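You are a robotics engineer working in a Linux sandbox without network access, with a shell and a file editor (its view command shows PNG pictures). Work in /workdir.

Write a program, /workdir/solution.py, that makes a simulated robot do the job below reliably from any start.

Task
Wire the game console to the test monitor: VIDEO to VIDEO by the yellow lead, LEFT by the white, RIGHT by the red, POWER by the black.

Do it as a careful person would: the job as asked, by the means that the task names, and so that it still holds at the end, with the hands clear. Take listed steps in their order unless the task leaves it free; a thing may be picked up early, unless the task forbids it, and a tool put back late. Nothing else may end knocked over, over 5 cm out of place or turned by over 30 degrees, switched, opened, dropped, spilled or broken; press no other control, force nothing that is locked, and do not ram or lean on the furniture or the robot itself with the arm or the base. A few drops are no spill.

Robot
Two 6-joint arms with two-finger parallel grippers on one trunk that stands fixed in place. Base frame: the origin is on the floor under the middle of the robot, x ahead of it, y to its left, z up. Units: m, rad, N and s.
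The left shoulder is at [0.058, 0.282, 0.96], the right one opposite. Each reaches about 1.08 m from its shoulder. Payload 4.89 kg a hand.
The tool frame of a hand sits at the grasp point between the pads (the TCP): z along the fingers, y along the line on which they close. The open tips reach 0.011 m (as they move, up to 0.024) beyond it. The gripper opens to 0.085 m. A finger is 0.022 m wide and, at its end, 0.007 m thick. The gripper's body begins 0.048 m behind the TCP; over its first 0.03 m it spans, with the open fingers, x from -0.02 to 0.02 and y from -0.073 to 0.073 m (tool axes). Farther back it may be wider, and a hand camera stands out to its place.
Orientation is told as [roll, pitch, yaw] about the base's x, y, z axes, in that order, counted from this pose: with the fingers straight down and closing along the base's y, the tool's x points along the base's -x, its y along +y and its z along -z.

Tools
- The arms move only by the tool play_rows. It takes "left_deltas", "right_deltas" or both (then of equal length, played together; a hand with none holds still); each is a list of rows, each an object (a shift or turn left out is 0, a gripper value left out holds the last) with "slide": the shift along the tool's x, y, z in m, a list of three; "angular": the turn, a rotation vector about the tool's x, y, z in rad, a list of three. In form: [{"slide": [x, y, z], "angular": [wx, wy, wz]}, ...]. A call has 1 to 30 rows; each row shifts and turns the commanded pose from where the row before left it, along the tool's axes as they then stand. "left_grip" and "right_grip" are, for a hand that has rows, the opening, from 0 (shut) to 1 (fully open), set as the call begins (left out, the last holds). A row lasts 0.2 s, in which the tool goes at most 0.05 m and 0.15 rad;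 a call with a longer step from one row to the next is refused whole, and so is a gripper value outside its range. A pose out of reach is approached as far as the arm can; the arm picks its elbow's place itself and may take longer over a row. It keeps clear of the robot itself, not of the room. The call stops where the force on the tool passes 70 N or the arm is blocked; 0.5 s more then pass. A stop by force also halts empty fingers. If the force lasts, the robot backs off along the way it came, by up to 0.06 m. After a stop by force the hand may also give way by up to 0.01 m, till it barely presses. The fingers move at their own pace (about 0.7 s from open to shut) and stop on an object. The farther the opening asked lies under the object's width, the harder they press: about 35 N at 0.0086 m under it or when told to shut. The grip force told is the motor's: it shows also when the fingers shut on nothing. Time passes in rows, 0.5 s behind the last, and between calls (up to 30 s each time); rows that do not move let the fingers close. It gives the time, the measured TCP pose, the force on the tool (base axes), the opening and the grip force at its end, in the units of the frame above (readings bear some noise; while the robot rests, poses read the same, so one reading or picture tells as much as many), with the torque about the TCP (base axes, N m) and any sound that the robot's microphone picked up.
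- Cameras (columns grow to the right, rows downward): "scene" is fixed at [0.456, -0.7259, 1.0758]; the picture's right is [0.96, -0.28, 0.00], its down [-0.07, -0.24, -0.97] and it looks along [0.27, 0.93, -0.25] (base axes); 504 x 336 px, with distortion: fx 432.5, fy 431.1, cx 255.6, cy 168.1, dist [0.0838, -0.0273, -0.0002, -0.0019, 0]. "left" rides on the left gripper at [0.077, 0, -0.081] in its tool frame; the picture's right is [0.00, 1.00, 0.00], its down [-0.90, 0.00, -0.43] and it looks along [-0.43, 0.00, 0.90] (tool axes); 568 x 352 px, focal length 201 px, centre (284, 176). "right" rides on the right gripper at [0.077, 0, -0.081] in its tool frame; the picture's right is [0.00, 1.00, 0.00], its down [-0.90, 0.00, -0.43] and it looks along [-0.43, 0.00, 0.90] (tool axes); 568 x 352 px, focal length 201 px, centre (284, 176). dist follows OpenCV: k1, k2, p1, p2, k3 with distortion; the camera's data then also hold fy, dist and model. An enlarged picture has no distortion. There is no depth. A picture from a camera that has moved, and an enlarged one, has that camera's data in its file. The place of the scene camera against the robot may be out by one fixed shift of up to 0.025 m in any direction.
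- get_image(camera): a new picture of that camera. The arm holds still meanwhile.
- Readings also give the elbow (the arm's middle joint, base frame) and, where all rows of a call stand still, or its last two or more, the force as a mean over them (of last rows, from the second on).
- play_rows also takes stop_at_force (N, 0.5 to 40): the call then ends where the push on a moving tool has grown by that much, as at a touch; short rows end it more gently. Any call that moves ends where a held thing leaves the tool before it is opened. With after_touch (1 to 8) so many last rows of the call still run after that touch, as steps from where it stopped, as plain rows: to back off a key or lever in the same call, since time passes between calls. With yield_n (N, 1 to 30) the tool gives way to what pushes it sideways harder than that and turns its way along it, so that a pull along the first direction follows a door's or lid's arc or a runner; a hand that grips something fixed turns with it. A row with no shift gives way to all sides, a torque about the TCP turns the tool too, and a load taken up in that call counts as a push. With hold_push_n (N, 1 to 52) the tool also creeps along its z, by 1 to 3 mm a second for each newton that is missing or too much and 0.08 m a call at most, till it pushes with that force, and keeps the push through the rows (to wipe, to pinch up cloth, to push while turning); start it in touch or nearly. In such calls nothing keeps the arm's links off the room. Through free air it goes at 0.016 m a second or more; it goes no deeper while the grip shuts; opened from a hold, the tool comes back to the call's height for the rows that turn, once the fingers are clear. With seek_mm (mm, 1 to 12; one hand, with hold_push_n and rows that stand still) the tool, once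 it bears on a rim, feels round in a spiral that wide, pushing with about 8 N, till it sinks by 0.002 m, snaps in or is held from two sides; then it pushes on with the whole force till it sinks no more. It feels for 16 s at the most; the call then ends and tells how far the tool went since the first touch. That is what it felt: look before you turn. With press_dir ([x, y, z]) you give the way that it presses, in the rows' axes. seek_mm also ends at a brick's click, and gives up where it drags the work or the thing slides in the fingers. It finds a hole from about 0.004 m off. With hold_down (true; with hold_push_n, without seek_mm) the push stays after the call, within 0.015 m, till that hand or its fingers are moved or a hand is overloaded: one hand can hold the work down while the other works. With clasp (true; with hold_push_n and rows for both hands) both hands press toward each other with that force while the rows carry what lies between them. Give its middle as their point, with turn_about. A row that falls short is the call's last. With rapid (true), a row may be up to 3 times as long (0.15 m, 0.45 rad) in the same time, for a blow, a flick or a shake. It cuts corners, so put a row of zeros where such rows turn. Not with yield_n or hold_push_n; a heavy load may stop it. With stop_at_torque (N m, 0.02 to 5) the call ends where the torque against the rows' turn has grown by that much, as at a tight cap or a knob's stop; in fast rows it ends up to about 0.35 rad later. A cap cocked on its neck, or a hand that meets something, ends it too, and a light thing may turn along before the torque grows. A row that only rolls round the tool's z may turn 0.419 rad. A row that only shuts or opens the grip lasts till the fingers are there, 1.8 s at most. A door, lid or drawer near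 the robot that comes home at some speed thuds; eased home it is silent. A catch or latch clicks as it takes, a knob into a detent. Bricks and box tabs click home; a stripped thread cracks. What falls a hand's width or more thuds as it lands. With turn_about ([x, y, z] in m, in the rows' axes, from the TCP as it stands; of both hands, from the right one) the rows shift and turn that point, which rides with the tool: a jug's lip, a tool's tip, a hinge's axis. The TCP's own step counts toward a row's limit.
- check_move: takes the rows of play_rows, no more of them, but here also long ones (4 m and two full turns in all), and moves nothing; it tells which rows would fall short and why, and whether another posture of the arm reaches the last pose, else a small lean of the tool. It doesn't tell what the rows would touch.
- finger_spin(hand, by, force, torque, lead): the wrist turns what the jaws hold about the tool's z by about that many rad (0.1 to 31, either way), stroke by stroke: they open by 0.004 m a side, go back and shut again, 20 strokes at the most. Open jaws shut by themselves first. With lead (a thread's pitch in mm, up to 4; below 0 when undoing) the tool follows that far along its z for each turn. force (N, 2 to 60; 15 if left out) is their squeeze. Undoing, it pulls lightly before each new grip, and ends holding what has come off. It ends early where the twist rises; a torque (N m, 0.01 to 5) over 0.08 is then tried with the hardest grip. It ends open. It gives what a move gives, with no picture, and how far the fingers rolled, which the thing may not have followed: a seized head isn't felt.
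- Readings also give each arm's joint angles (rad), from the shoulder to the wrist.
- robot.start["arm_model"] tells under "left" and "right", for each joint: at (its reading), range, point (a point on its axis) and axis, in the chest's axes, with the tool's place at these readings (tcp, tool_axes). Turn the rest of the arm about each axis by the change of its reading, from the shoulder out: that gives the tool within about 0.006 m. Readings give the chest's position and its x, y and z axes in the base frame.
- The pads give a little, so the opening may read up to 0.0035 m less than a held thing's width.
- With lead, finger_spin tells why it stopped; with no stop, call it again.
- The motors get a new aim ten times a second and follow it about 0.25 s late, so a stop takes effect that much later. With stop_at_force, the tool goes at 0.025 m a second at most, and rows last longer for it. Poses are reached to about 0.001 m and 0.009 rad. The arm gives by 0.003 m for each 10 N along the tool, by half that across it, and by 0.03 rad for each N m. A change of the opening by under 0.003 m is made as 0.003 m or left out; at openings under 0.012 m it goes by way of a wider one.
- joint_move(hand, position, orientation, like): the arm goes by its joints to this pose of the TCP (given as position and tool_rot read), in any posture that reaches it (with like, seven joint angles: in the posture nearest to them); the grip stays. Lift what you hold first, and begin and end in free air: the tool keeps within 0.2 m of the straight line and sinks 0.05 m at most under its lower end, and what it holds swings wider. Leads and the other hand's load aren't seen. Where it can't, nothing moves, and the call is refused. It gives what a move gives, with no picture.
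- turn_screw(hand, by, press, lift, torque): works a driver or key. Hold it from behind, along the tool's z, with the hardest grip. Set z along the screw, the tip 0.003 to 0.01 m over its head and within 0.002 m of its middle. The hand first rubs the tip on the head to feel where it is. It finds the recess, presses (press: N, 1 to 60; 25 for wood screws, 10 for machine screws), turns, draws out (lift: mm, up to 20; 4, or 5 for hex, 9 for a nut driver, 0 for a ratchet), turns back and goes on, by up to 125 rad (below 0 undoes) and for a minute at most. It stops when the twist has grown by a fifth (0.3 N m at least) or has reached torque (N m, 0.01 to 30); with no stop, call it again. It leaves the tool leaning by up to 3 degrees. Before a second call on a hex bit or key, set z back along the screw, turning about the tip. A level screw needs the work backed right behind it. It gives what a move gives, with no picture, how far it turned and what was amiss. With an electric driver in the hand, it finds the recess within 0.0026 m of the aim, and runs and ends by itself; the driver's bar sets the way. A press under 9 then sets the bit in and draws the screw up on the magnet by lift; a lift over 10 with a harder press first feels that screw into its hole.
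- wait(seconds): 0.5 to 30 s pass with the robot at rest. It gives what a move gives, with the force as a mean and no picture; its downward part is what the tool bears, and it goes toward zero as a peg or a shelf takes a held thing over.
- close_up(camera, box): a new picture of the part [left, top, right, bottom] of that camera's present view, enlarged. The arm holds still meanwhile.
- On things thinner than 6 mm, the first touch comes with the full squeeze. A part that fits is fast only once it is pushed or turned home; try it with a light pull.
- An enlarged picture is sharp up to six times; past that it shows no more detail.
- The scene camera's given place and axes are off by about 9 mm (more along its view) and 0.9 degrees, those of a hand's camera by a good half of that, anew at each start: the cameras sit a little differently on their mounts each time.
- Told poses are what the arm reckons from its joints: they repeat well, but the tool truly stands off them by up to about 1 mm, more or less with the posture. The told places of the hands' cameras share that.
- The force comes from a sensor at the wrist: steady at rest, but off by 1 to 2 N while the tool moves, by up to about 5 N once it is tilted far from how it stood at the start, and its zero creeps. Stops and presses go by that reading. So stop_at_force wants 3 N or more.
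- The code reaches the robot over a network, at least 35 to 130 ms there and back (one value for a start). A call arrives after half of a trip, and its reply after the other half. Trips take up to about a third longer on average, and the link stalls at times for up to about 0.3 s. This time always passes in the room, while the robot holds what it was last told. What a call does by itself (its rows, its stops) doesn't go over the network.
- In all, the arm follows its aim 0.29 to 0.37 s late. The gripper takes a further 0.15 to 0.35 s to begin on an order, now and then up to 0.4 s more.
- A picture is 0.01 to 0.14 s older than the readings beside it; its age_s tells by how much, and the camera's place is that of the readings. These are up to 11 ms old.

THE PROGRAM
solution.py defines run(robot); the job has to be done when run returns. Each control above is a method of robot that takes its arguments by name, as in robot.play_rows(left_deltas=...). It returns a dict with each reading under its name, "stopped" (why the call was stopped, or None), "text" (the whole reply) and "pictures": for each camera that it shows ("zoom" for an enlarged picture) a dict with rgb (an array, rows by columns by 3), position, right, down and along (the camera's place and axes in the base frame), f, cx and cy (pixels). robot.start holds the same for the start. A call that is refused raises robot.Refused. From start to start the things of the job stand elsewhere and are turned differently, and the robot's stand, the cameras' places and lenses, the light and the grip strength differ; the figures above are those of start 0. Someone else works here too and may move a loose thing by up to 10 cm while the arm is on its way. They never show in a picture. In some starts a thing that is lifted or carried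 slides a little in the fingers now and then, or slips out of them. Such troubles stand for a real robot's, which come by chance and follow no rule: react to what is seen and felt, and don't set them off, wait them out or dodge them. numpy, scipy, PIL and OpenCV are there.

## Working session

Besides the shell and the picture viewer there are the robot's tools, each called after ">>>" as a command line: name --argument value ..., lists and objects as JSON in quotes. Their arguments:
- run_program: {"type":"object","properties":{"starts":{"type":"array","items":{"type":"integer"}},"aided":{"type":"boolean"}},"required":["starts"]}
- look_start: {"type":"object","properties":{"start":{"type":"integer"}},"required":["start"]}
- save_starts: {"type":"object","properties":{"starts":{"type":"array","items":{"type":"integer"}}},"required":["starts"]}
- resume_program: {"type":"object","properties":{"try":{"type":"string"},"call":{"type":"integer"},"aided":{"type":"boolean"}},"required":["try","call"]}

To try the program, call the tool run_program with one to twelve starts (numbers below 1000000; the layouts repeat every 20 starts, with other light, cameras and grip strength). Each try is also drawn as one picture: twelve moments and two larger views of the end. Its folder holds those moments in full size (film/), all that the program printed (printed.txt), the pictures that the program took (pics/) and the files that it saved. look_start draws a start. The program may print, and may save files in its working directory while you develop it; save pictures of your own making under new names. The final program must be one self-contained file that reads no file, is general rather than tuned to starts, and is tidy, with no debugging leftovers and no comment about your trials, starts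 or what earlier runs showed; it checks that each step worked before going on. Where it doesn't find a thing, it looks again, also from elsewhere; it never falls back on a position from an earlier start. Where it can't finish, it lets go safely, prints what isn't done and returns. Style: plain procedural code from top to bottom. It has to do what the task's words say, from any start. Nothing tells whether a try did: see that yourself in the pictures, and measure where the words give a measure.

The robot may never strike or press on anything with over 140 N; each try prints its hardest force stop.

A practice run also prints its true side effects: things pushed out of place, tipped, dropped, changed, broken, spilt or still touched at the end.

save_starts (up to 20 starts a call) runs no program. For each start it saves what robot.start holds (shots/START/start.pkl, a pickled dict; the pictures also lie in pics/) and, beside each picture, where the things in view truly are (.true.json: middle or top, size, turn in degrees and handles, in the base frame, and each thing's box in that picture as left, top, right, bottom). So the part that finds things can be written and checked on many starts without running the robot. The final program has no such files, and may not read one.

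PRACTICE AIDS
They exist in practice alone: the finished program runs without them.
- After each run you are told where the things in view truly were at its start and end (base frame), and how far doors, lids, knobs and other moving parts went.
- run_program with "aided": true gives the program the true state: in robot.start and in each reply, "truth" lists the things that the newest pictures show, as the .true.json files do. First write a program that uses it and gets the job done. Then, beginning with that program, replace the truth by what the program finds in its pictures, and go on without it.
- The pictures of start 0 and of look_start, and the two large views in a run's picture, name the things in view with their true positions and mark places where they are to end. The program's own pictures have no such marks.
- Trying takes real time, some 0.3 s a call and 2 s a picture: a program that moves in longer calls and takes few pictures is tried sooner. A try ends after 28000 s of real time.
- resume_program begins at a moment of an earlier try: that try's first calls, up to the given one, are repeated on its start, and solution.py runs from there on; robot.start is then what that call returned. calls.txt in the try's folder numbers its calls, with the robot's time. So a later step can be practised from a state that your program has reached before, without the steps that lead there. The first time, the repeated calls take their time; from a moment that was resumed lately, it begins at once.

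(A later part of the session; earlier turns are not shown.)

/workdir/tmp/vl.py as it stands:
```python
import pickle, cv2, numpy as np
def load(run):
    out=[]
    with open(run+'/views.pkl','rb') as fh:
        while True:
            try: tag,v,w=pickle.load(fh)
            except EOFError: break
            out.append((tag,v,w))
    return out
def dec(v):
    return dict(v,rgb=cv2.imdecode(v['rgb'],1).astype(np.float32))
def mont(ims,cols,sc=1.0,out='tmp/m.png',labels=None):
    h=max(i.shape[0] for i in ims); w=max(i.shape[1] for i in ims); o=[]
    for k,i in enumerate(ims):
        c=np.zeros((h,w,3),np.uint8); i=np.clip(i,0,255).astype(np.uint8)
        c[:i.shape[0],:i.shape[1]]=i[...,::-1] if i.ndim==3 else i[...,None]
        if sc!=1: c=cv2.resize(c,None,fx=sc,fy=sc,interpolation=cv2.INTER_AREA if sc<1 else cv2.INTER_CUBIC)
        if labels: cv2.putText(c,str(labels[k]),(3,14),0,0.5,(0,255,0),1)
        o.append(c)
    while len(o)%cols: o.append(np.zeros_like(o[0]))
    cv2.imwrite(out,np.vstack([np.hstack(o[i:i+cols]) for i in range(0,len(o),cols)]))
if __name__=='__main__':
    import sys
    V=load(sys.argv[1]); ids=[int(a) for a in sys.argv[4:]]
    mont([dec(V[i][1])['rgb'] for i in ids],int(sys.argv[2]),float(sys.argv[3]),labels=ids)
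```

```bash
cd /workdir
cp -r dev keep/dev010; grep -v "   held\|   rings\|cord seen\|front error" runs/010_start105/printed.txt | cut -c1-160 | head -70; grep -n -i "stop\|block" runs/010_start105/calls.log | grep -v "stop_at_force" | cut -c1-420 | head -20
```

```text
seated [0.7373 0.1233 0.7747 0.0452] [0.7436 0.1236 0.7747 0.0425] [0.736  0.1228 0.7745]
      doubt 0 
survey 0 yC yM rC rM bC bM wC wM lost: [] -> ('black', 'console')
   direct left [ 0.6557  0.1337  0.7461 -0.2148 -0.0075] [0.5464 0.1135 0.7467 0.9    0.    ]
   close look [ 0.6554  0.1335  0.7461 -0.234   0.0198] 0.94
   push short -0.0011 [-7.8  3.8  0. ]  False
   push short -0.005 [-7.6  3.4 -0.4]  False
   push short -0.0073 [-11.5   4.7   2.2]  False
   push short -0.0011 [-7.2  4.2 -1.3]  False
   push short -0.0051 [-8.5  4.5  0.5]  False
   push short -0.0086 [-9.1  3.7  0.5]  heard: snap False
      doubt -0.1  heard: snap
survey 1 yC yM rC rM bM wC wM? lost: [] -> ('red', 'console')
   direct left [ 0.6505 -0.0308  0.7465  0.1795  0.0087] [ 0.5494 -0.0185  0.7467  0.9     0.    ]
   close look [ 0.6507 -0.0312  0.7464  0.1784  0.0035] 0.98
   push short 0.0013 [-12.8   0.8   1.3]  heard: snap False
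      doubt -0.13  heard: snap
survey 2 yC yM rM bM wC wM? lost: [] -> ('black', 'monitor')
   direct left [ 0.6387  0.0693  0.7459 -0.6215  0.0015] [ 0.5799 -0.0131  0.7467 -0.9     0.    ]
   close look [ 0.6385  0.0694  0.746  -0.6317  0.0165] 0.91
   push short 0.0013 [-13.5   2.7   3.1]  heard: snap False
      doubt -0.21  heard: snap
survey 3 yC yM rM wC wM lost: [] -> ('red', 'monitor')
   direct right [ 0.6702 -0.1039  0.7462 -0.2823  0.0055] [ 0.565  -0.1152  0.7467 -0.9     0.    ]
   close look [ 0.67   -0.1041  0.7462 -0.2843  0.0083] 0.98
   push short 0.0004 [-9.2 -0.1  2.3]  heard: snap False
      doubt -0.18  heard: snap
survey 4 yC? yM? wC wM lost: [] -> ('white', 'monitor')
   relay left [ 0.6592  0.2158  0.7487 -0.1789 -0.0018] [ 0.5501  0.0339  0.7467 -0.9     0.    ]
   close look [ 0.659   0.2157  0.748  -0.1736 -0.0451] 0.93
      doubt -0.14 
survey 4 yC? yM? wC wM lost: [] -> ('white', 'console')
   direct left [ 0.6775  0.2763  0.7482  0.3121 -0.0301] [0.55   0.0997 0.7467 0.9    0.    ]
   close look [ 0.6777  0.2764  0.7479  0.3249 -0.0867] 0.96
   push short 0.0021 [-2.   1.9  1.2]  heard: snap True
      doubt -0.12  heard: snap
survey 5 yC? yM? wM lost: [] -> ('white', 'monitor')
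   direct right [ 0.5527  0.0148  0.7485 -1.2867  0.0032] [ 0.5346 -0.0562  0.7467 -0.9     0.    ]
   close look [ 0.5525  0.0148  0.7484 -1.271  -0.0719] 0.85
   push short 0.0011 [-14.8  -2.8   2.4]  heard: snap False
      doubt -0.15  heard: snap
survey 6 yC? yM lost: [] -> ('yellow', 'console')
   pull ('right', array([ 0.6648, -0.1932,  0.7471]), array([ 0.6533, -0.2209,  0.7471]))
      doubt -0.15 
survey 6 yC yM lost: [] -> ('yellow', 'console')
   relay right [ 0.6659 -0.2577  0.746  -0.8266 -0.0122] [0.52   0.0107 0.7467 0.9    0.    ]
   close look [ 0.6654 -0.2578  0.7466 -0.8276 -0.047 ] 0.95
      doubt -0.13 
survey 6 yC yM lost: [] -> ('yellow', 'monitor')
   direct right [ 0.4634 -0.1391  0.7478 -1.8961  0.0476] [ 0.535  -0.0421  0.7467 -0.9     0.    ]
   close look [ 0.4632 -0.1389  0.7473 -1.8988  0.0301] 0.98
   push short 0.0012 [-15.9  -2.3   2. ]  heard: snap False
      doubt -0.07  heard: snap
survey 7 yC? lost: [] -> ('yellow', 'console')
   pull ('right', array([ 0.6553, -0.0524,  0.7456]), array([ 0.6091, -0.0333,  0.7456]))
      doubt -0.11 
survey 7 yC? lost: [] -> ('yellow', 'console')
   pull ('right', array([ 0.6417, -0.0456,  0.7518]), array([ 0.614 , -0.0341,  0.7518]))
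      doubt -0.06 
survey 7 yC? lost: [] -> ('yellow', 'console')
   pull ('right', array([ 0.6222, -0.0325,  0.749 ]), array([ 0.5954, -0.0971,  0.749 ]))
      doubt 0.04 
survey 7  lost: ['yellow'] -> None
      doubt 0.03 
survey 7 yC? lost: [] -> ('yellow', 'console')
   pull ('right', array([ 0.5129, -0.2713,  0.7433]), array([ 0.5014, -0.2436,  0.7433]))
      doubt 0.03 
survey 7 yC? lost: [] -> ('yellow', 'console')
   direct right [ 0.6118 -0.2469  0.7748  0.4696 -0.0056] [0.5349 0.0259 0.7467 0.9    0.    ]
   close look [ 0.6102 -0.2454  0.7767  0.5487  0.0579] 0.33
350:350 t=414.1 v=178 play_rows move_both<reach_in<pull_free<see_to {'right_deltas': 6, 'right_grip': 0.165, 'left_deltas': 6} | left [0.5564, 0.3062, 0.9602] [-0.002, -0.01, 0.0] F[-0.6, 0.4, 0.6] o0.0851 | right [0.573, -0.2418, 0.9121] [0.07, -0.038, 0.189] F[1.4, -0.8, -1.4] o0.0736 stops so far: 1, the hardest at 70 N stopped in row 4 (right hand): the force on the tool passed its limit at 70 N (the reading
352:352 t=416.3 v=179 play_rows pull_free<see_to {'right_deltas': 7} | right [0.513, -0.2754, 0.7542] [-0.025, 0.009, 0.431] F[1.0, -0.2, 0.6] o0.0742 stops so far: 1, the hardest at 70 N
354:354 t=420.2 v=179 play_rows set_opening<pull_free<see_to {'right_deltas': 3, 'right_grip': 0.0} | right [0.5147, -0.2714, 0.7449] [0.0, 0.0, 0.436] F[3.1, 0.0, 1.6] o0.0048 stops so far: 1, the hardest at 70 N
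355:355 t=422.0 v=179 play_rows pull_free<see_to {'right_deltas': 5} | right [0.5058, -0.2468, 0.7454] [-0.009, -0.007, 0.437] F[13.9, -8.4, 3.5] o0.0048 stops so far: 1, the hardest at 70 N
356:356 t=425.0 v=179 play_rows set_opening<let_go<pull_free<see_to {'right_deltas': 3, 'right_grip': 0.165} | right [0.5096, -0.2495, 0.7473] [-0.019, -0.014, 0.43] F[0.8, -1.2, 0.5] o0.0147 stops so far: 1, the hardest at 70 N
357:357 t=426.7 v=179 play_rows let_go<pull_free<see_to {'right_deltas': 5} | right [0.501, -0.2444, 0.8659] [0.0, 0.004, 0.438] F[-0.3, 0.2, -0.1] o0.0147 stops so far: 1, the hardest at 70 N
358:358 t=428.4 v=179 play_rows move_both<survey_views<survey {'left_deltas': 5, 'left_grip': 1.0, 'right_deltas': 5, 'right_grip': 1.0} | left [0.5302, 0.1857, 0.9411] [0.0, 0.002, 0.002] F[-0.3, 0.6, 0.4] o0.0851 | right [0.53, -0.1142, 0.9406] [0.002, 0.002, 0.003] F[0.7, -1.1, -0.3] o0.0848 stops so far: 1, the hardest at 70 N
363:363 t=430.6 v=183 play_rows move_both<survey_views<survey {'left_deltas': 5, 'left_grip': 1.0, 'right_deltas': 5, 'right_grip': 1.0} | left [0.6097, 0.3057, 0.9507] [0.0, 0.002, 0.0] F[-0.4, 0.7, 0.2] o0.0851 | right [0.6099, -0.2345, 0.9509] [0.004, 0.002, 0.003] F[0.5, -0.7, -0.1] o0.0848 stops so far: 1, the hardest at 70 N
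368:368 t=437.4 v=187 play_rows move_both<reach_in<take_plug<see_to {'right_deltas': 7, 'right_grip': 0.259, 'left_deltas': 7} | left [0.5935, 0.3718, 0.954] [0.002, 0.002, 0.002] F[-0.2, 0.0, 0.6] o0.0851 | right [0.6037, -0.2353, 0.9236] [0.082, -0.168, 0.157] F[-0.4, -0.1, 0.4] o0.0419 stops so far: 2, the hardest at 83 N stopped in row 4 (right hand): the force on the tool passed its limit at 83 N (the reading
370:370 t=439.5 v=188 play_rows take_plug<see_to {'right_deltas': 6} | right [0.6029, -0.2453, 0.8041] [0.0, -0.534, 0.546] F[1.1, -0.6, -0.2] o0.0806 stops so far: 2, the hardest at 83 N
372:372 t=443.8 v=188 play_rows set_opening<take_plug<see_to {'right_deltas': 3, 'right_grip': 0.0} | right [0.6116, -0.247, 0.7751] [-0.002, -0.53, 0.538] F[3.0, -6.3, -0.4] o0.0125 stops so far: 2, the hardest at 83 N
373:373 t=446.5 v=188 play_rows plug_in<see_to {'right_deltas': 19} | right [0.6249, -0.1152, 0.8081] [0.005, -0.49, 0.331] F[0.1, -0.8, -0.6] o0.0 stops so far: 2, the hardest at 83 N stopped in row 10 (right hand): the held thing left the tool; the commanded pose is now th
374:374 t=448.3 v=188 play_rows set_opening<let_go<see_to {'right_deltas': 3, 'right_grip': 0.259} | right [0.6238, -0.1151, 0.8073] [0.007, -0.489, 0.333] F[-2.2, 0.4, -1.1] o0.0221 stops so far: 2, the hardest at 83 N
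375:375 t=449.8 v=188 play_rows let_go<see_to {'right_deltas': 4} | right [0.598, -0.1248, 0.8704] [0.005, -0.49, 0.333] F[0.2, -1.0, -0.3] o0.0221 stops so far: 2, the hardest at 83 N
376:376 t=452.2 v=188 play_rows move_both<survey_views<survey {'left_deltas': 8, 'left_grip': 1.0, 'right_deltas': 8, 'right_grip': 1.0} | left [0.53, 0.1064, 0.9405] [0.0, 0.002, 0.002] F[-0.3, 0.6, 0.4] o0.0851 | right [0.5296, -0.1936, 0.9416] [0.0, -0.004, 0.002] F[0.7, -0.4, -0.4] o0.0851 stops so far: 2, the hardest at 83 N
381:381 t=454.3 v=192 play_rows move_both<survey_views<survey {'left_deltas': 5, 'left_grip': 1.0, 'right_deltas': 5, 'right_grip': 1.0} | left [0.6102, 0.2258, 0.9513] [0.0, 0.002, 0.0] F[-0.4, 0.0, 0.7] o0.0851 | right [0.6094, -0.3148, 0.9505] [-0.004, -0.002, -0.007] F[1.0, -0.5, 0.2] o0.0851 stops so far: 2, the hardest at 83 N
386:386 t=463.7 v=196 play_rows move_both<reach_in<pull_free<see_to {'right_deltas': 11, 'right_grip': 0.165, 'left_deltas': 11} | left [0.4925, 0.2718, 0.9599] [-0.002, -0.002, 0.0] F[0.0, -0.2, 0.4] o0.0851 | right [0.4519, -0.156, 0.8132] [-0.005, 0.002, -1.361] F[1.2, -0.7, 0.0] o0.0141 stops so far: 2, the hardest at 83 N
388:388 t=465.0 v=197 play_rows pull_free<see_to {'right_deltas': 2} | right [0.4533, -0.1562, 0.765] [-0.005, 0.002, -1.36] F[0.9, -1.5, 0.0] o0.0141 stops so far: 2, the hardest at 83 N
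390:390 t=468.5 v=197 play_rows set_opening<pull_free<see_to {'right_deltas': 3, 'right_grip': 0.0} | right [0.4537, -0.1561, 0.7529] [0.005, 0.002, -1.367] F[0.6, -0.6, -0.7] o0.0029 stops so far: 2, the hardest at 83 N
391:391 t=470.2 v=197 play_rows pull_free<see_to {'right_deltas': 5} | right [0.4648, -0.1285, 0.7441] [0.005, -0.002, -1.026] F[1.7, -1.9, 2.6] o0.0029 stops so far: 2, the hardest at 83 N
```

View /workdir/runs/010_start105/film.png

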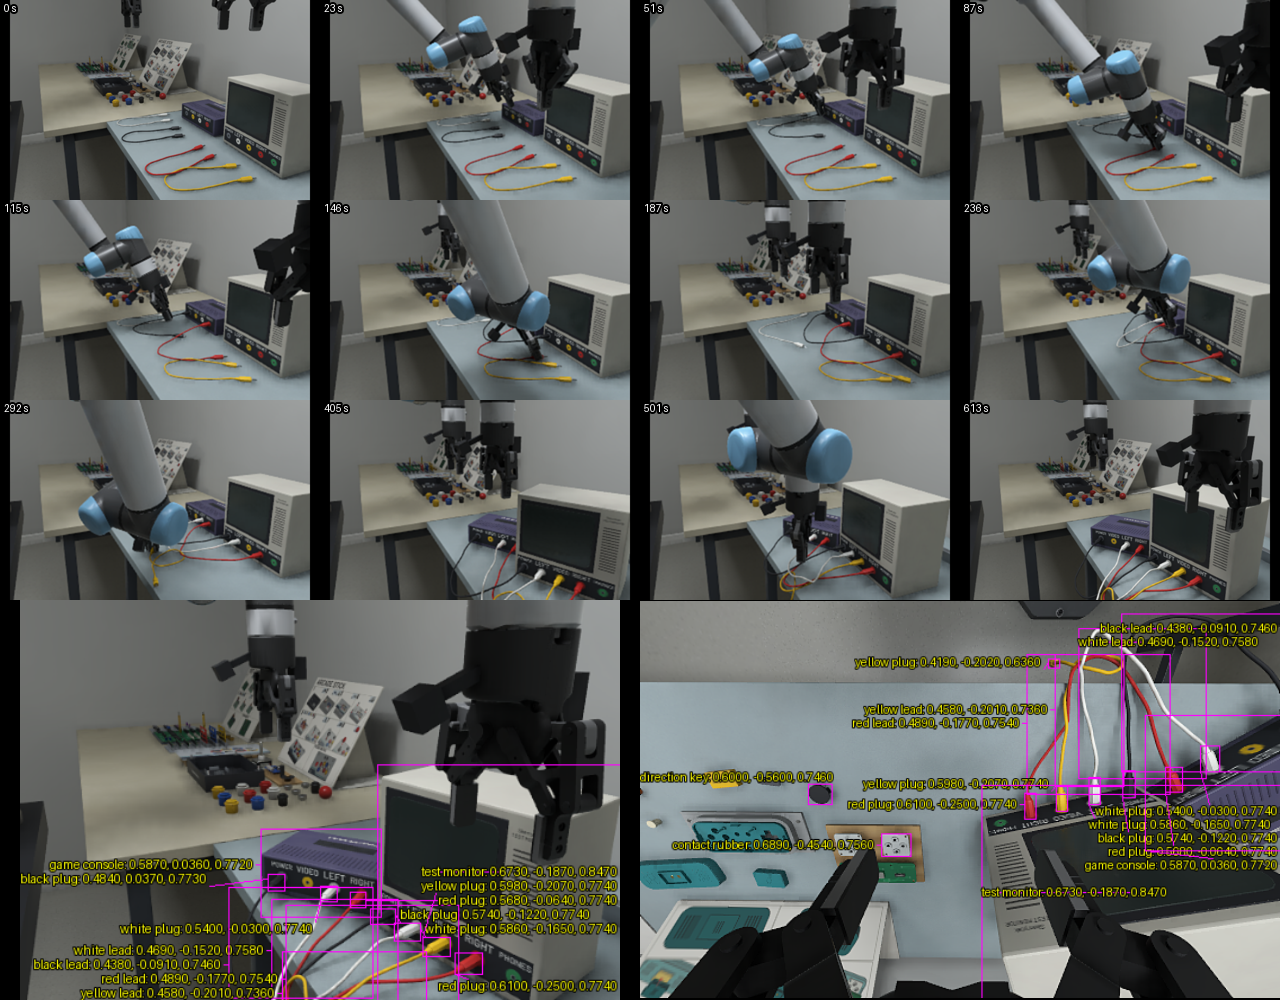

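```bash
cd /workdir; python3 tmp/sv.py runs/010_start105 6 7 8 9 10 11 12 13 | grep -v doubt; grep "play_rows" runs/010_start105/calls.log | awk '$1>=243 && $1<=345' | sed 's/play_rows //; s/_deltas//g' | cut -c1-250
```

```text
243 t=282.9 v=122 take_plug<see_to {'right': 2} | right [0.6604, -0.2526, 0.7618] [0.003, -0.45, -0.834] F[1.0, 0.0, -0.2] o0.0224 
244 t=284.5 v=122 take_plug<see_to {'stop_at_force': 6, 'right': 4} | right [0.6647, -0.2575, 0.7464] [0.004, -0.452, -0.827] F[1.9, -0.3, -0.5] o0.0224 
245 t=286.2 v=122 set_opening<take_plug<see_to {'right': 3, 'right_grip': 0.0} | right [0.6645, -0.2576, 0.7464] [-0.005, -0.455, -0.822] F[1.7, -0.4, -0.6] o0.0122 
246 t=290.8 v=122 lay_down<see_to {'right': 19} | right [0.5199, 0.0103, 0.7602] [0.002, -0.458, 0.895] F[0.7, -1.8, -1.0] o0.0122 
247 t=292.1 v=122 lay_down<see_to {'stop_at_force': 5, 'right': 3} | right [0.5195, 0.0097, 0.7471] [0.002, -0.456, 0.904] F[1.6, -0.1, -0.2] o0.0122 
248 t=293.8 v=122 set_opening<let_go<see_to {'right': 3, 'right_grip': 0.259} | right [0.5195, 0.0097, 0.7471] [0.002, -0.456, 0.904] F[1.3, -0.2, -0.2] o0.0221 
249 t=295.8 v=122 let_go<see_to {'right': 6} | right [0.5035, -0.0114, 0.8706] [0.002, -0.457, 0.902] F[0.5, -1.0, -1.0] o0.0221 
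250 t=298.3 v=122 move_both<survey_views<survey {'left': 9, 'left_grip': 1.0, 'right': 9, 'right_grip': 1.0} | left [0.5298, 0.1461, 0.9394] [0.0, 0.002, -0.005] F[-0.2, 0.6, 0.2] o0.0851 | right [0.53, -0.1538, 0.9415] [-0.002, 0.004, 0.0] F[0.8, -1
255 t=300.4 v=126 move_both<survey_views<survey {'left': 5, 'left_grip': 1.0, 'right': 5, 'right_grip': 1.0} | left [0.6094, 0.2658, 0.9513] [0.005, 0.0, 0.004] F[0.0, 0.2, 0.4] o0.0851 | right [0.6106, -0.2739, 0.9511] [-0.002, -0.002, 0.002] F[0.2,
260 t=306.3 v=130 move_both<reach_in<take_plug<see_to {'right': 15, 'right_grip': 0.259, 'left': 15} | left [0.5499, 0.2657, 0.9607] [-0.004, 0.004, -0.005] F[-0.4, 0.1, 0.3] o0.0851 | right [0.4728, -0.1105, 0.799] [0.005, -0.511, -1.904] F[1.1, -0.
262 t=307.7 v=131 take_plug<see_to {'right': 2} | right [0.4655, -0.1317, 0.7633] [-0.007, -0.452, -1.888] F[1.1, -0.3, -0.2] o0.0224 
263 t=309.2 v=131 take_plug<see_to {'stop_at_force': 6, 'right': 4} | right [0.463, -0.1385, 0.7453] [0.004, -0.454, -1.9] F[0.7, -0.8, 1.5] o0.0224 
264 t=311.0 v=131 set_opening<take_plug<see_to {'right': 3, 'right_grip': 0.0} | right [0.4629, -0.1384, 0.7455] [0.003, -0.454, -1.908] F[0.9, -0.5, 2.0] o0.0122 
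265 t=315.4 v=131 plug_in<see_to {'right': 18} | right [0.6798, -0.0935, 0.8187] [0.005, -0.454, -0.002] F[1.3, 0.3, -1.1] o0.0122 
268 t=317.8 v=133 plug_in<see_to {'right': 6} | right [0.7151, -0.1347, 0.7741] [-0.004, -0.447, 0.002] F[0.6, -0.9, -1.1] o0.0122 
270 t=319.5 v=134 plug_in<see_to {'right': 3} | right [0.715, -0.1344, 0.7728] [0.0, -0.438, 0.0] F[0.8, -0.5, -0.1] o0.0122 
272 t=324.0 v=135 slide<push_home<plug_in<see_to {'stop_at_force': 18, 'right': 17} | right [0.734, -0.1346, 0.7733] [-0.002, -0.426, 0.0] F[-15.9, -2.3, 2.0] o0.0122 heard: snap
273 t=324.9 v=135 slide<plug_in<see_to {'right': 1} | right [0.734, -0.1345, 0.7731] [0.0, -0.436, -0.002] F[-4.3, -2.5, 1.9] o0.0122 
274 t=327.1 v=135 set_opening<let_go<see_to {'right': 3, 'right_grip': 0.259} | right [0.734, -0.1346, 0.773] [0.0, -0.438, -0.002] F[-0.3, -0.7, -1.0] o0.0221 
275 t=328.8 v=135 let_go<see_to {'right': 5} | right [0.651, -0.1341, 0.8707] [0.002, -0.44, -0.002] F[1.5, -0.9, -0.1] o0.0221 
276 t=330.6 v=135 move_both<survey_views<survey {'left': 5, 'left_grip': 1.0, 'right': 5, 'right_grip': 1.0} | left [0.5305, 0.1457, 0.9409] [0.0, -0.007, 0.005] F[-0.2, 0.6, 0.2] o0.0851 | right [0.5303, -0.1544, 0.9416] [0.0, 0.004, 0.0] F[0.8, -0.
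281 t=332.7 v=139 move_both<survey_views<survey {'left': 5, 'left_grip': 1.0, 'right': 5, 'right_grip': 1.0} | left [0.6104, 0.2657, 0.9503] [-0.002, 0.002, -0.005] F[-0.1, -0.2, 0.2] o0.0851 | right [0.6099, -0.2753, 0.9504] [0.002, 0.004, 0.002] F[
286 t=337.6 v=143 move_both<reach_in<pull_free<see_to {'right': 11, 'right_grip': 0.165, 'left': 11} | left [0.5493, 0.3663, 0.9609] [0.005, 0.0, 0.004] F[-0.1, 0.2, 0.2] o0.0851 | right [0.6571, -0.052, 0.8056] [0.007, 0.0, -1.333] F[0.4, -1.0, -1.0
288 t=338.8 v=144 pull_free<see_to {'right': 2} | right [0.6548, -0.0529, 0.7579] [-0.005, -0.002, -1.332] F[0.8, -0.6, 0.1] o0.0134 
289 t=340.6 v=144 pull_free<see_to {'stop_at_force': 5, 'right': 5} | right [0.6556, -0.0521, 0.745] [0.007, 0.0, -1.333] F[1.7, -0.1, 0.2] o0.0134 
290 t=342.3 v=144 set_opening<pull_free<see_to {'right': 3, 'right_grip': 0.0} | right [0.6556, -0.0521, 0.745] [0.007, 0.0, -1.333] F[1.6, -0.4, 0.4] o0.0026 
291 t=344.6 v=144 pull_free<see_to {'right': 8} | right [0.6091, -0.033, 0.7436] [0.0, 0.0, -2.056] F[1.4, -1.2, 0.2] o0.0026 
292 t=346.5 v=144 set_opening<let_go<pull_free<see_to {'right': 3, 'right_grip': 0.165} | right [0.6091, -0.0331, 0.7436] [0.0, 0.0, -2.056] F[1.4, -0.9, 0.2] o0.0134 
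293 t=348.5 v=144 let_go<pull_free<see_to {'right': 6} | right [0.6093, -0.0337, 0.8711] [0.0, 0.0, -2.056] F[0.1, -0.5, -0.3] o0.0134 
294 t=352.4 v=144 move_both<survey_views<survey {'left': 16, 'left_grip': 1.0, 'right': 16, 'right_grip': 1.0} | left [0.5295, 0.1462, 0.9416] [0.0, -0.002, 0.003] F[0.2, 0.3, 0.3] o0.0851 | right [0.5304, -0.1538, 0.941] [0.002, 0.0, -0.005] F[0.5, 
299 t=354.5 v=148 move_both<survey_views<survey {'left': 5, 'left_grip': 1.0, 'right': 5, 'right_grip': 1.0} | left [0.6105, 0.2658, 0.9504] [-0.002, -0.002, -0.005] F[0.0, 0.1, 0.6] o0.0851 | right [0.6097, -0.2737, 0.9503] [-0.005, 0.005, 0.003] F[
304 t=359.3 v=152 move_both<reach_in<pull_free<see_to {'right': 11, 'right_grip': 0.165, 'left': 11} | left [0.5498, 0.3655, 0.9608] [0.002, 0.004, 0.005] F[-0.3, -0.2, 0.4] o0.0851 | right [0.6421, -0.0451, 0.8125] [0.002, -0.002, 1.356] F[0.5, -0.6
306 t=360.6 v=153 pull_free<see_to {'right': 2} | right [0.6423, -0.0465, 0.7639] [-0.005, 0.002, 1.367] F[0.3, -0.9, 0.0] o0.0144 
307 t=362.3 v=153 pull_free<see_to {'stop_at_force': 5, 'right': 5} | right [0.6409, -0.045, 0.7515] [0.004, -0.002, 1.358] F[1.0, -0.1, 0.0] o0.0144 
308 t=364.3 v=153 set_opening<pull_free<see_to {'right': 3, 'right_grip': 0.0} | right [0.6409, -0.0451, 0.7513] [0.004, -0.002, 1.358] F[1.1, -0.4, 0.0] o0.0026 
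309 t=366.2 v=153 pull_free<see_to {'right': 6} | right [0.6146, -0.0341, 0.7442] [0.0, 0.009, 1.864] F[0.7, -0.7, 0.0] o0.0026 
310 t=367.8 v=153 set_opening<let_go<pull_free<see_to {'right': 3, 'right_grip': 0.165} | right [0.6147, -0.034, 0.7442] [-0.007, 0.001, 1.862] F[0.9, -0.7, 0.8] o0.0144 
311 t=369.7 v=153 let_go<pull_free<see_to {'right': 6} | right [0.6142, -0.0343, 0.8703] [0.002, 0.002, 1.862] F[1.2, -0.5, -0.3] o0.0144 
312 t=373.5 v=153 move_both<survey_views<survey {'left': 15, 'left_grip': 1.0, 'right': 15, 'right_grip': 1.0} | left [0.529, 0.1463, 0.9415] [-0.004, 0.0, -0.004] F[-0.5, 0.2, 0.1] o0.0851 | right [0.531, -0.1539, 0.9402] [0.002, -0.007, 0.004] F[0.
317 t=375.6 v=157 move_both<survey_views<survey {'left': 5, 'left_grip': 1.0, 'right': 5, 'right_grip': 1.0} | left [0.6102, 0.266, 0.9505] [0.0, -0.002, 0.003] F[-0.7, 0.1, 0.9] o0.0851 | right [0.6093, -0.2748, 0.9511] [-0.003, 0.003, -0.003] F[1.0
322 t=380.8 v=161 move_both<reach_in<pull_free<see_to {'right': 12, 'right_grip': 0.165, 'left': 12} | left [0.5499, 0.3674, 0.9609] [0.002, 0.002, 0.002] F[-0.1, 0.1, 0.4] o0.0851 | right [0.6219, -0.0318, 0.8091] [-0.002, -0.005, -1.529] F[0.5, -0.
324 t=382.1 v=162 pull_free<see_to {'right': 2} | right [0.6221, -0.0324, 0.7605] [0.002, 0.003, -1.529] F[0.6, -0.5, 0.3] o0.0141 
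325 t=383.6 v=162 pull_free<see_to {'stop_at_force': 5, 'right': 4} | right [0.6223, -0.0327, 0.7491] [0.002, 0.004, -1.538] F[1.3, -1.4, -0.1] o0.0141 
326 t=385.6 v=162 set_opening<pull_free<see_to {'right': 3, 'right_grip': 0.0} | right [0.6223, -0.0327, 0.7491] [0.002, 0.004, -1.538] F[1.0, -0.8, -0.3] o0.0029 
327 t=388.1 v=162 pull_free<see_to {'right': 9} | right [0.5985, -0.0963, 0.7462] [0.001, -0.007, -0.658] F[10.2, 2.8, 1.8] o0.0029 
328 t=391.3 v=162 set_opening<let_go<pull_free<see_to {'right': 3, 'right_grip': 0.165} | right [0.6014, -0.0956, 0.7476] [0.005, -0.009, -0.651] F[3.0, 1.1, 0.2] o0.0144 
329 t=393.2 v=162 let_go<pull_free<see_to {'right': 6} | right [0.6007, -0.0968, 0.8626] [0.005, -0.012, -0.663] F[16.9, 2.6, -13.1] o0.0144 
330 t=395.2 v=162 move_both<survey_views<survey {'left': 6, 'left_grip': 1.0, 'right': 6, 'right_grip': 1.0} | left [0.5284, 0.1457, 0.9412] [0.0, -0.001, -0.007] F[-0.6, 0.2, 0.4] o0.0851 | right [0.5282, -0.1518, 0.94] [0.03, 0.009, 0.017] F[7.9, 5
335 t=397.3 v=166 move_both<survey_views<survey {'left': 5, 'left_grip': 1.0, 'right': 5, 'right_grip': 1.0} | left [0.6094, 0.2668, 0.9507] [-0.001, -0.002, 0.002] F[-0.4, 0.1, 0.2] o0.0851 | right [0.607, -0.2773, 0.9603] [-0.024, 0.007, -0.01] F[1
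340 t=405.0 v=170 move_both<survey_views<survey {'left': 6, 'left_grip': 1.0, 'right': 6, 'right_grip': 1.0} | left [0.53, 0.1859, 0.941] [0.004, 0.005, 0.002] F[-0.4, 0.6, 0.7] o0.0851 | right [0.5305, -0.1137, 0.9395] [-0.005, -0.002, -0.005] F[1.3
345 t=407.2 v=174 move_both<survey_views<survey {'left': 5, 'left_grip': 1.0, 'right': 5, 'right_grip': 1.0} | left [0.61, 0.3059, 0.9503] [-0.002, -0.004, 0.002] F[-0.6, 0.1, 0.3] o0.0851 | right [0.6102, -0.2339, 0.9503] [-0.002, 0.0, -0.003] F[1.0
```

View /workdir/tmp/m.png

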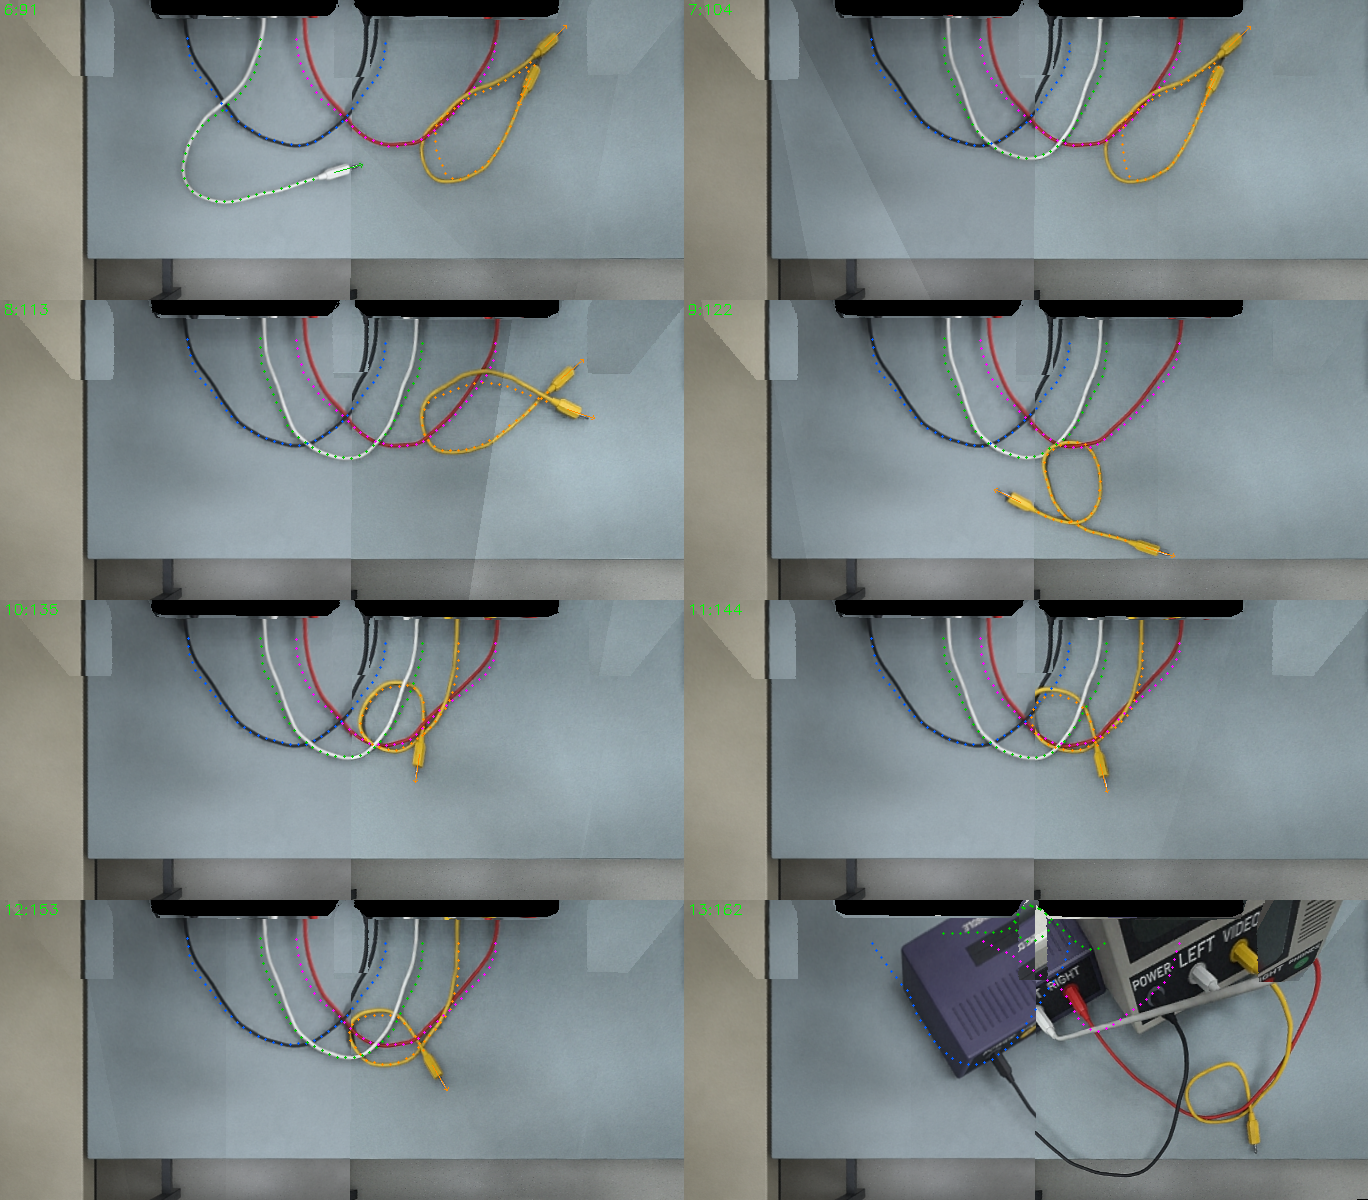

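```bash
cd /workdir; grep "play_rows" runs/010_start105/calls.log | awk '$1>=213 && $1<=232' | sed 's/play_rows //; s/_deltas//g' | cut -c1-250 | grep pull; python3 tmp/sv.py runs/010_start105 0 1 2 3 4 7 | grep -v doubt; cp tmp/m.png tmp/m1.png; python3 tmp/sv.py runs/010_start110 4 5 6 7 8 9 10 11 | grep -v doubt; grep survey runs/010_start110/printed.txt
```

```text
223 t=259.1 v=112 move_both<reach_in<pull_free<see_to {'right': 10, 'right_grip': 0.165, 'left': 10} | left [0.5504, 0.2661, 0.9609] [0.003, 0.003, 0.003] F[-0.1, -0.1, -0.2] o0.0851 | right [0.665, -0.1928, 0.8075] [-0.002, -0.002, -1.218] F[0.6, 0.
225 t=260.4 v=113 pull_free<see_to {'right': 2} | right [0.665, -0.1931, 0.759] [0.003, 0.005, -1.216] F[0.7, -0.5, -0.2] o0.0144 
226 t=261.9 v=113 pull_free<see_to {'stop_at_force': 5, 'right': 4} | right [0.6652, -0.1934, 0.7473] [-0.002, -0.002, -1.216] F[0.3, -0.9, 0.2] o0.0144 
227 t=263.7 v=113 set_opening<pull_free<see_to {'right': 3, 'right_grip': 0.0} | right [0.6651, -0.1934, 0.7473] [-0.002, -0.002, -1.216] F[-0.2, -0.9, 0.0] o0.0026 
228 t=266.6 v=113 pull_free<see_to {'right': 11} | right [0.6525, -0.2215, 0.7438] [0.005, 0.002, -2.426] F[0.3, -0.2, 0.0] o0.0026 
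229 t=268.4 v=113 set_opening<let_go<pull_free<see_to {'right': 3, 'right_grip': 0.165} | right [0.6525, -0.2215, 0.7433] [0.005, 0.002, -2.426] F[0.5, -0.2, 0.5] o0.0144 
230 t=270.3 v=113 let_go<pull_free<see_to {'right': 6} | right [0.6499, -0.2212, 0.8712] [0.005, 0.002, -2.426] F[0.2, -0.7, 0.0] o0.0144 
survey 0 yC yM rC rM bC bM wC wM lost: [] -> ('red', 'monitor')
survey 1 yC yM rC bC bM wC wM lost: [] -> ('black', 'console')
survey 2 yC yM rC bM wC wM lost: [] -> ('red', 'console')
survey 3 yC yM bM? wC wM lost: [] -> ('black', 'monitor')
survey 3 yC yM bM wC wM lost: [] -> ('black', 'monitor')
survey 4 yC yM lost: ['white'] -> ('yellow', 'console')
survey 4 yC yM lost: ['white'] -> ('yellow', 'monitor')
survey 5 yC lost: ['white'] -> ('yellow', 'console')
survey 6  lost: ['white'] -> None
survey 6  lost: ['white'] -> None
survey 6  lost: ['white'] -> None
survey 6 wC wM? lost: [] -> ('white', 'monitor')
survey 6 wC wM lost: [] -> ('white', 'monitor')
survey 6 wC wM lost: [] -> ('white', 'console')
survey 7 wM lost: [] -> ('white', 'monitor')
survey 8  lost: [] -> None
```

View /workdir/tmp/m1.png

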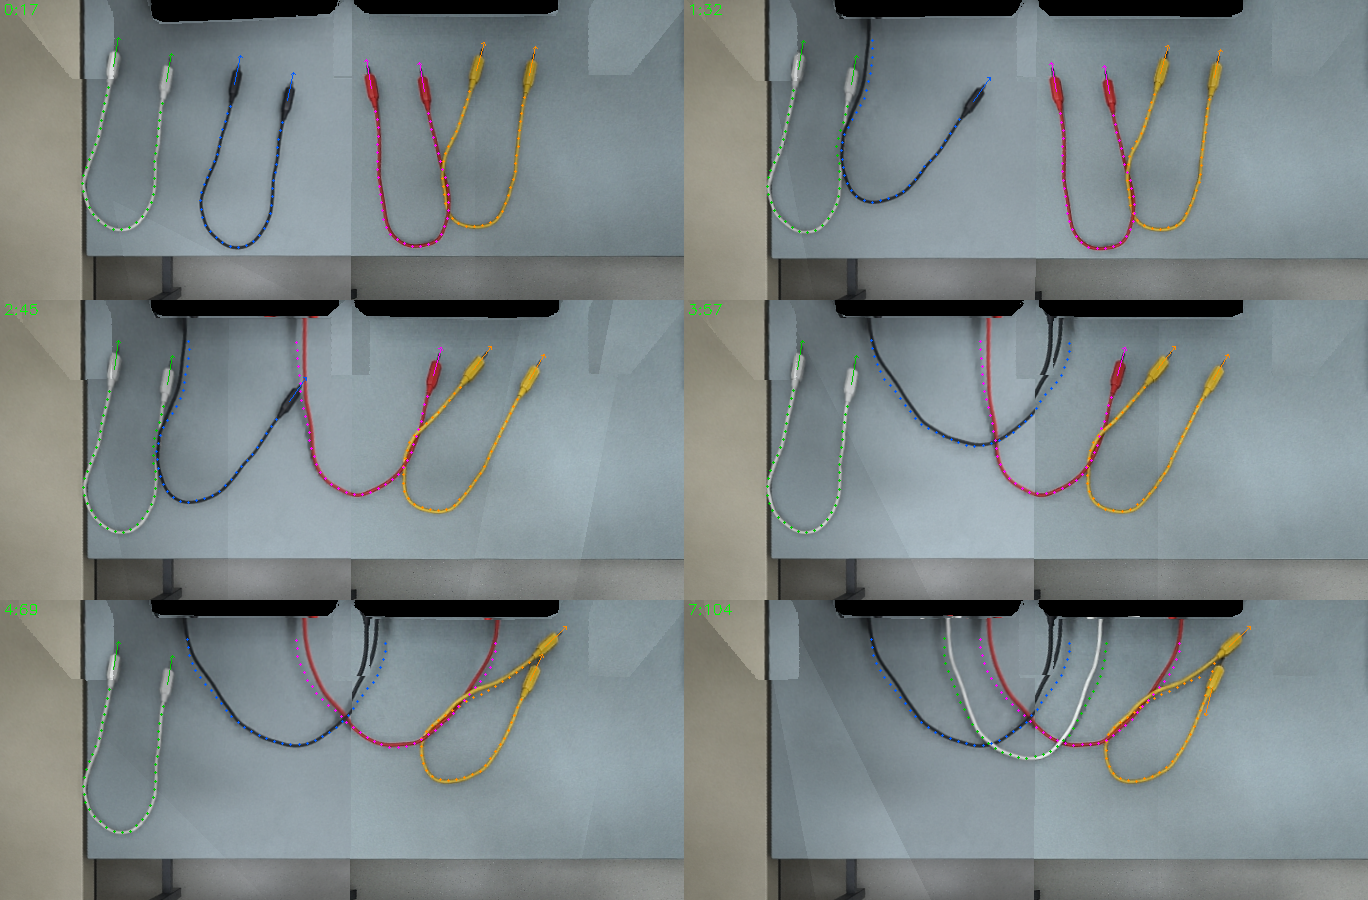

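View /workdir/tmp/m.png

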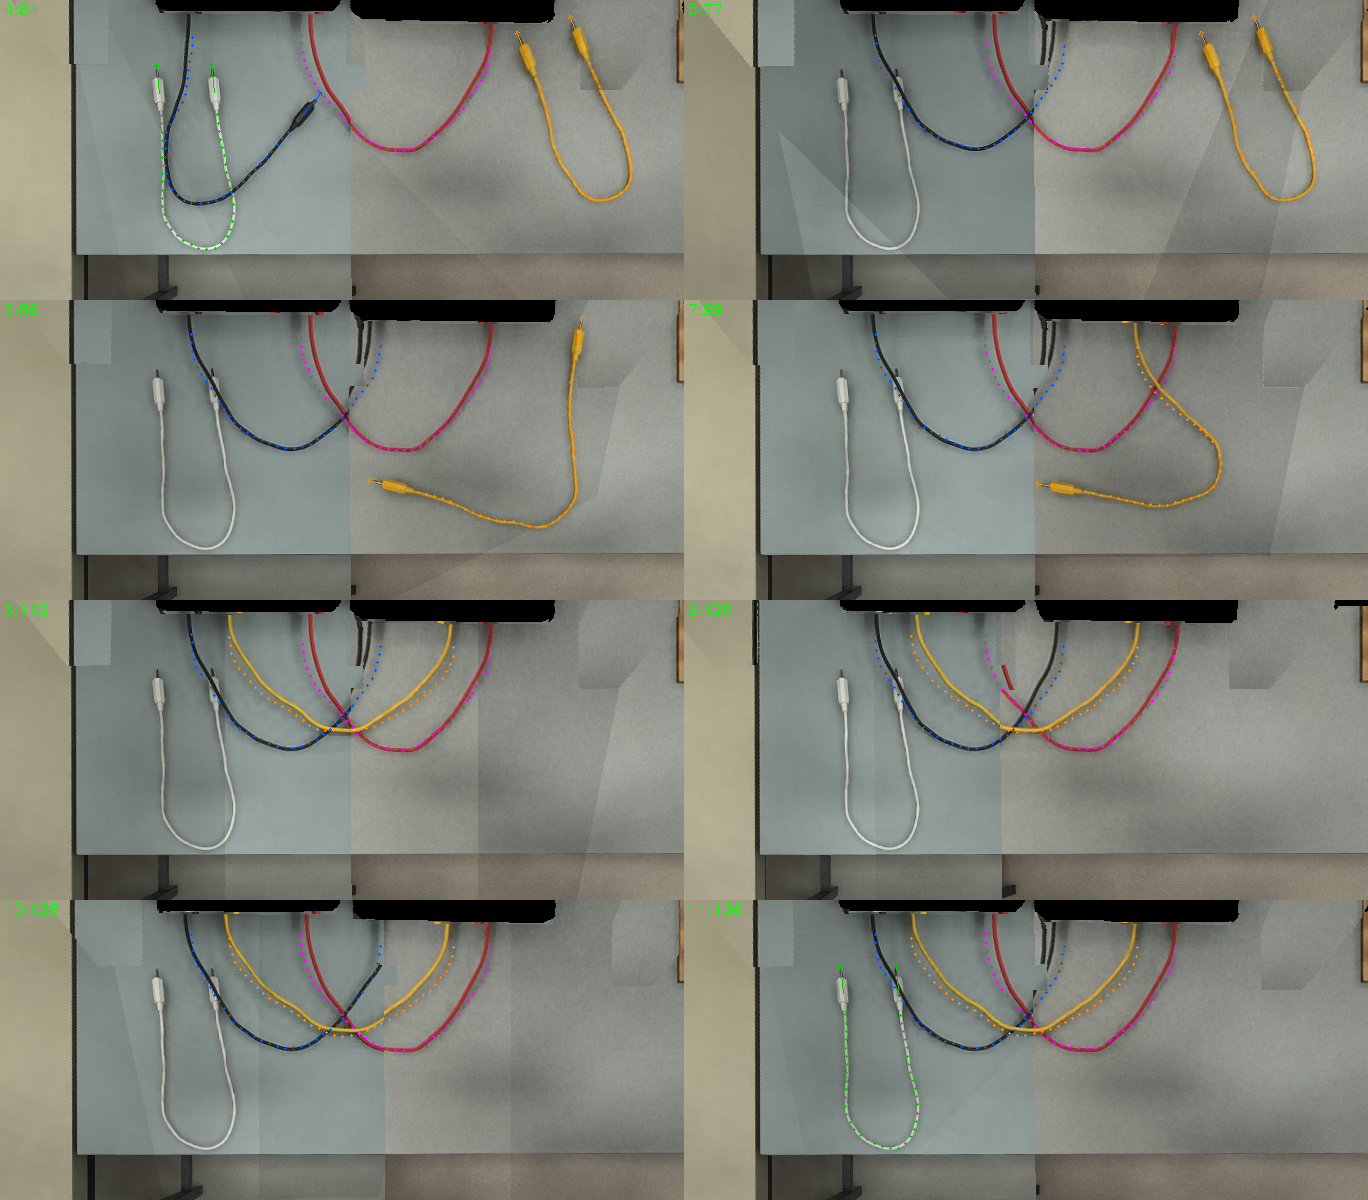

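```bash
cd /workdir; python3 tmp/vl.py runs/010_start105 2 1.2 161 162 163 164 165 168; ls runs/010_start105/film
```

```text
00_0s.png
01_23s.png
02_51s.png
03_87s.png
04_115s.png
05_146s.png
06_187s.png
07_236s.png
08_292s.png
09_405s.png
10_501s.png
11_613s.png
```

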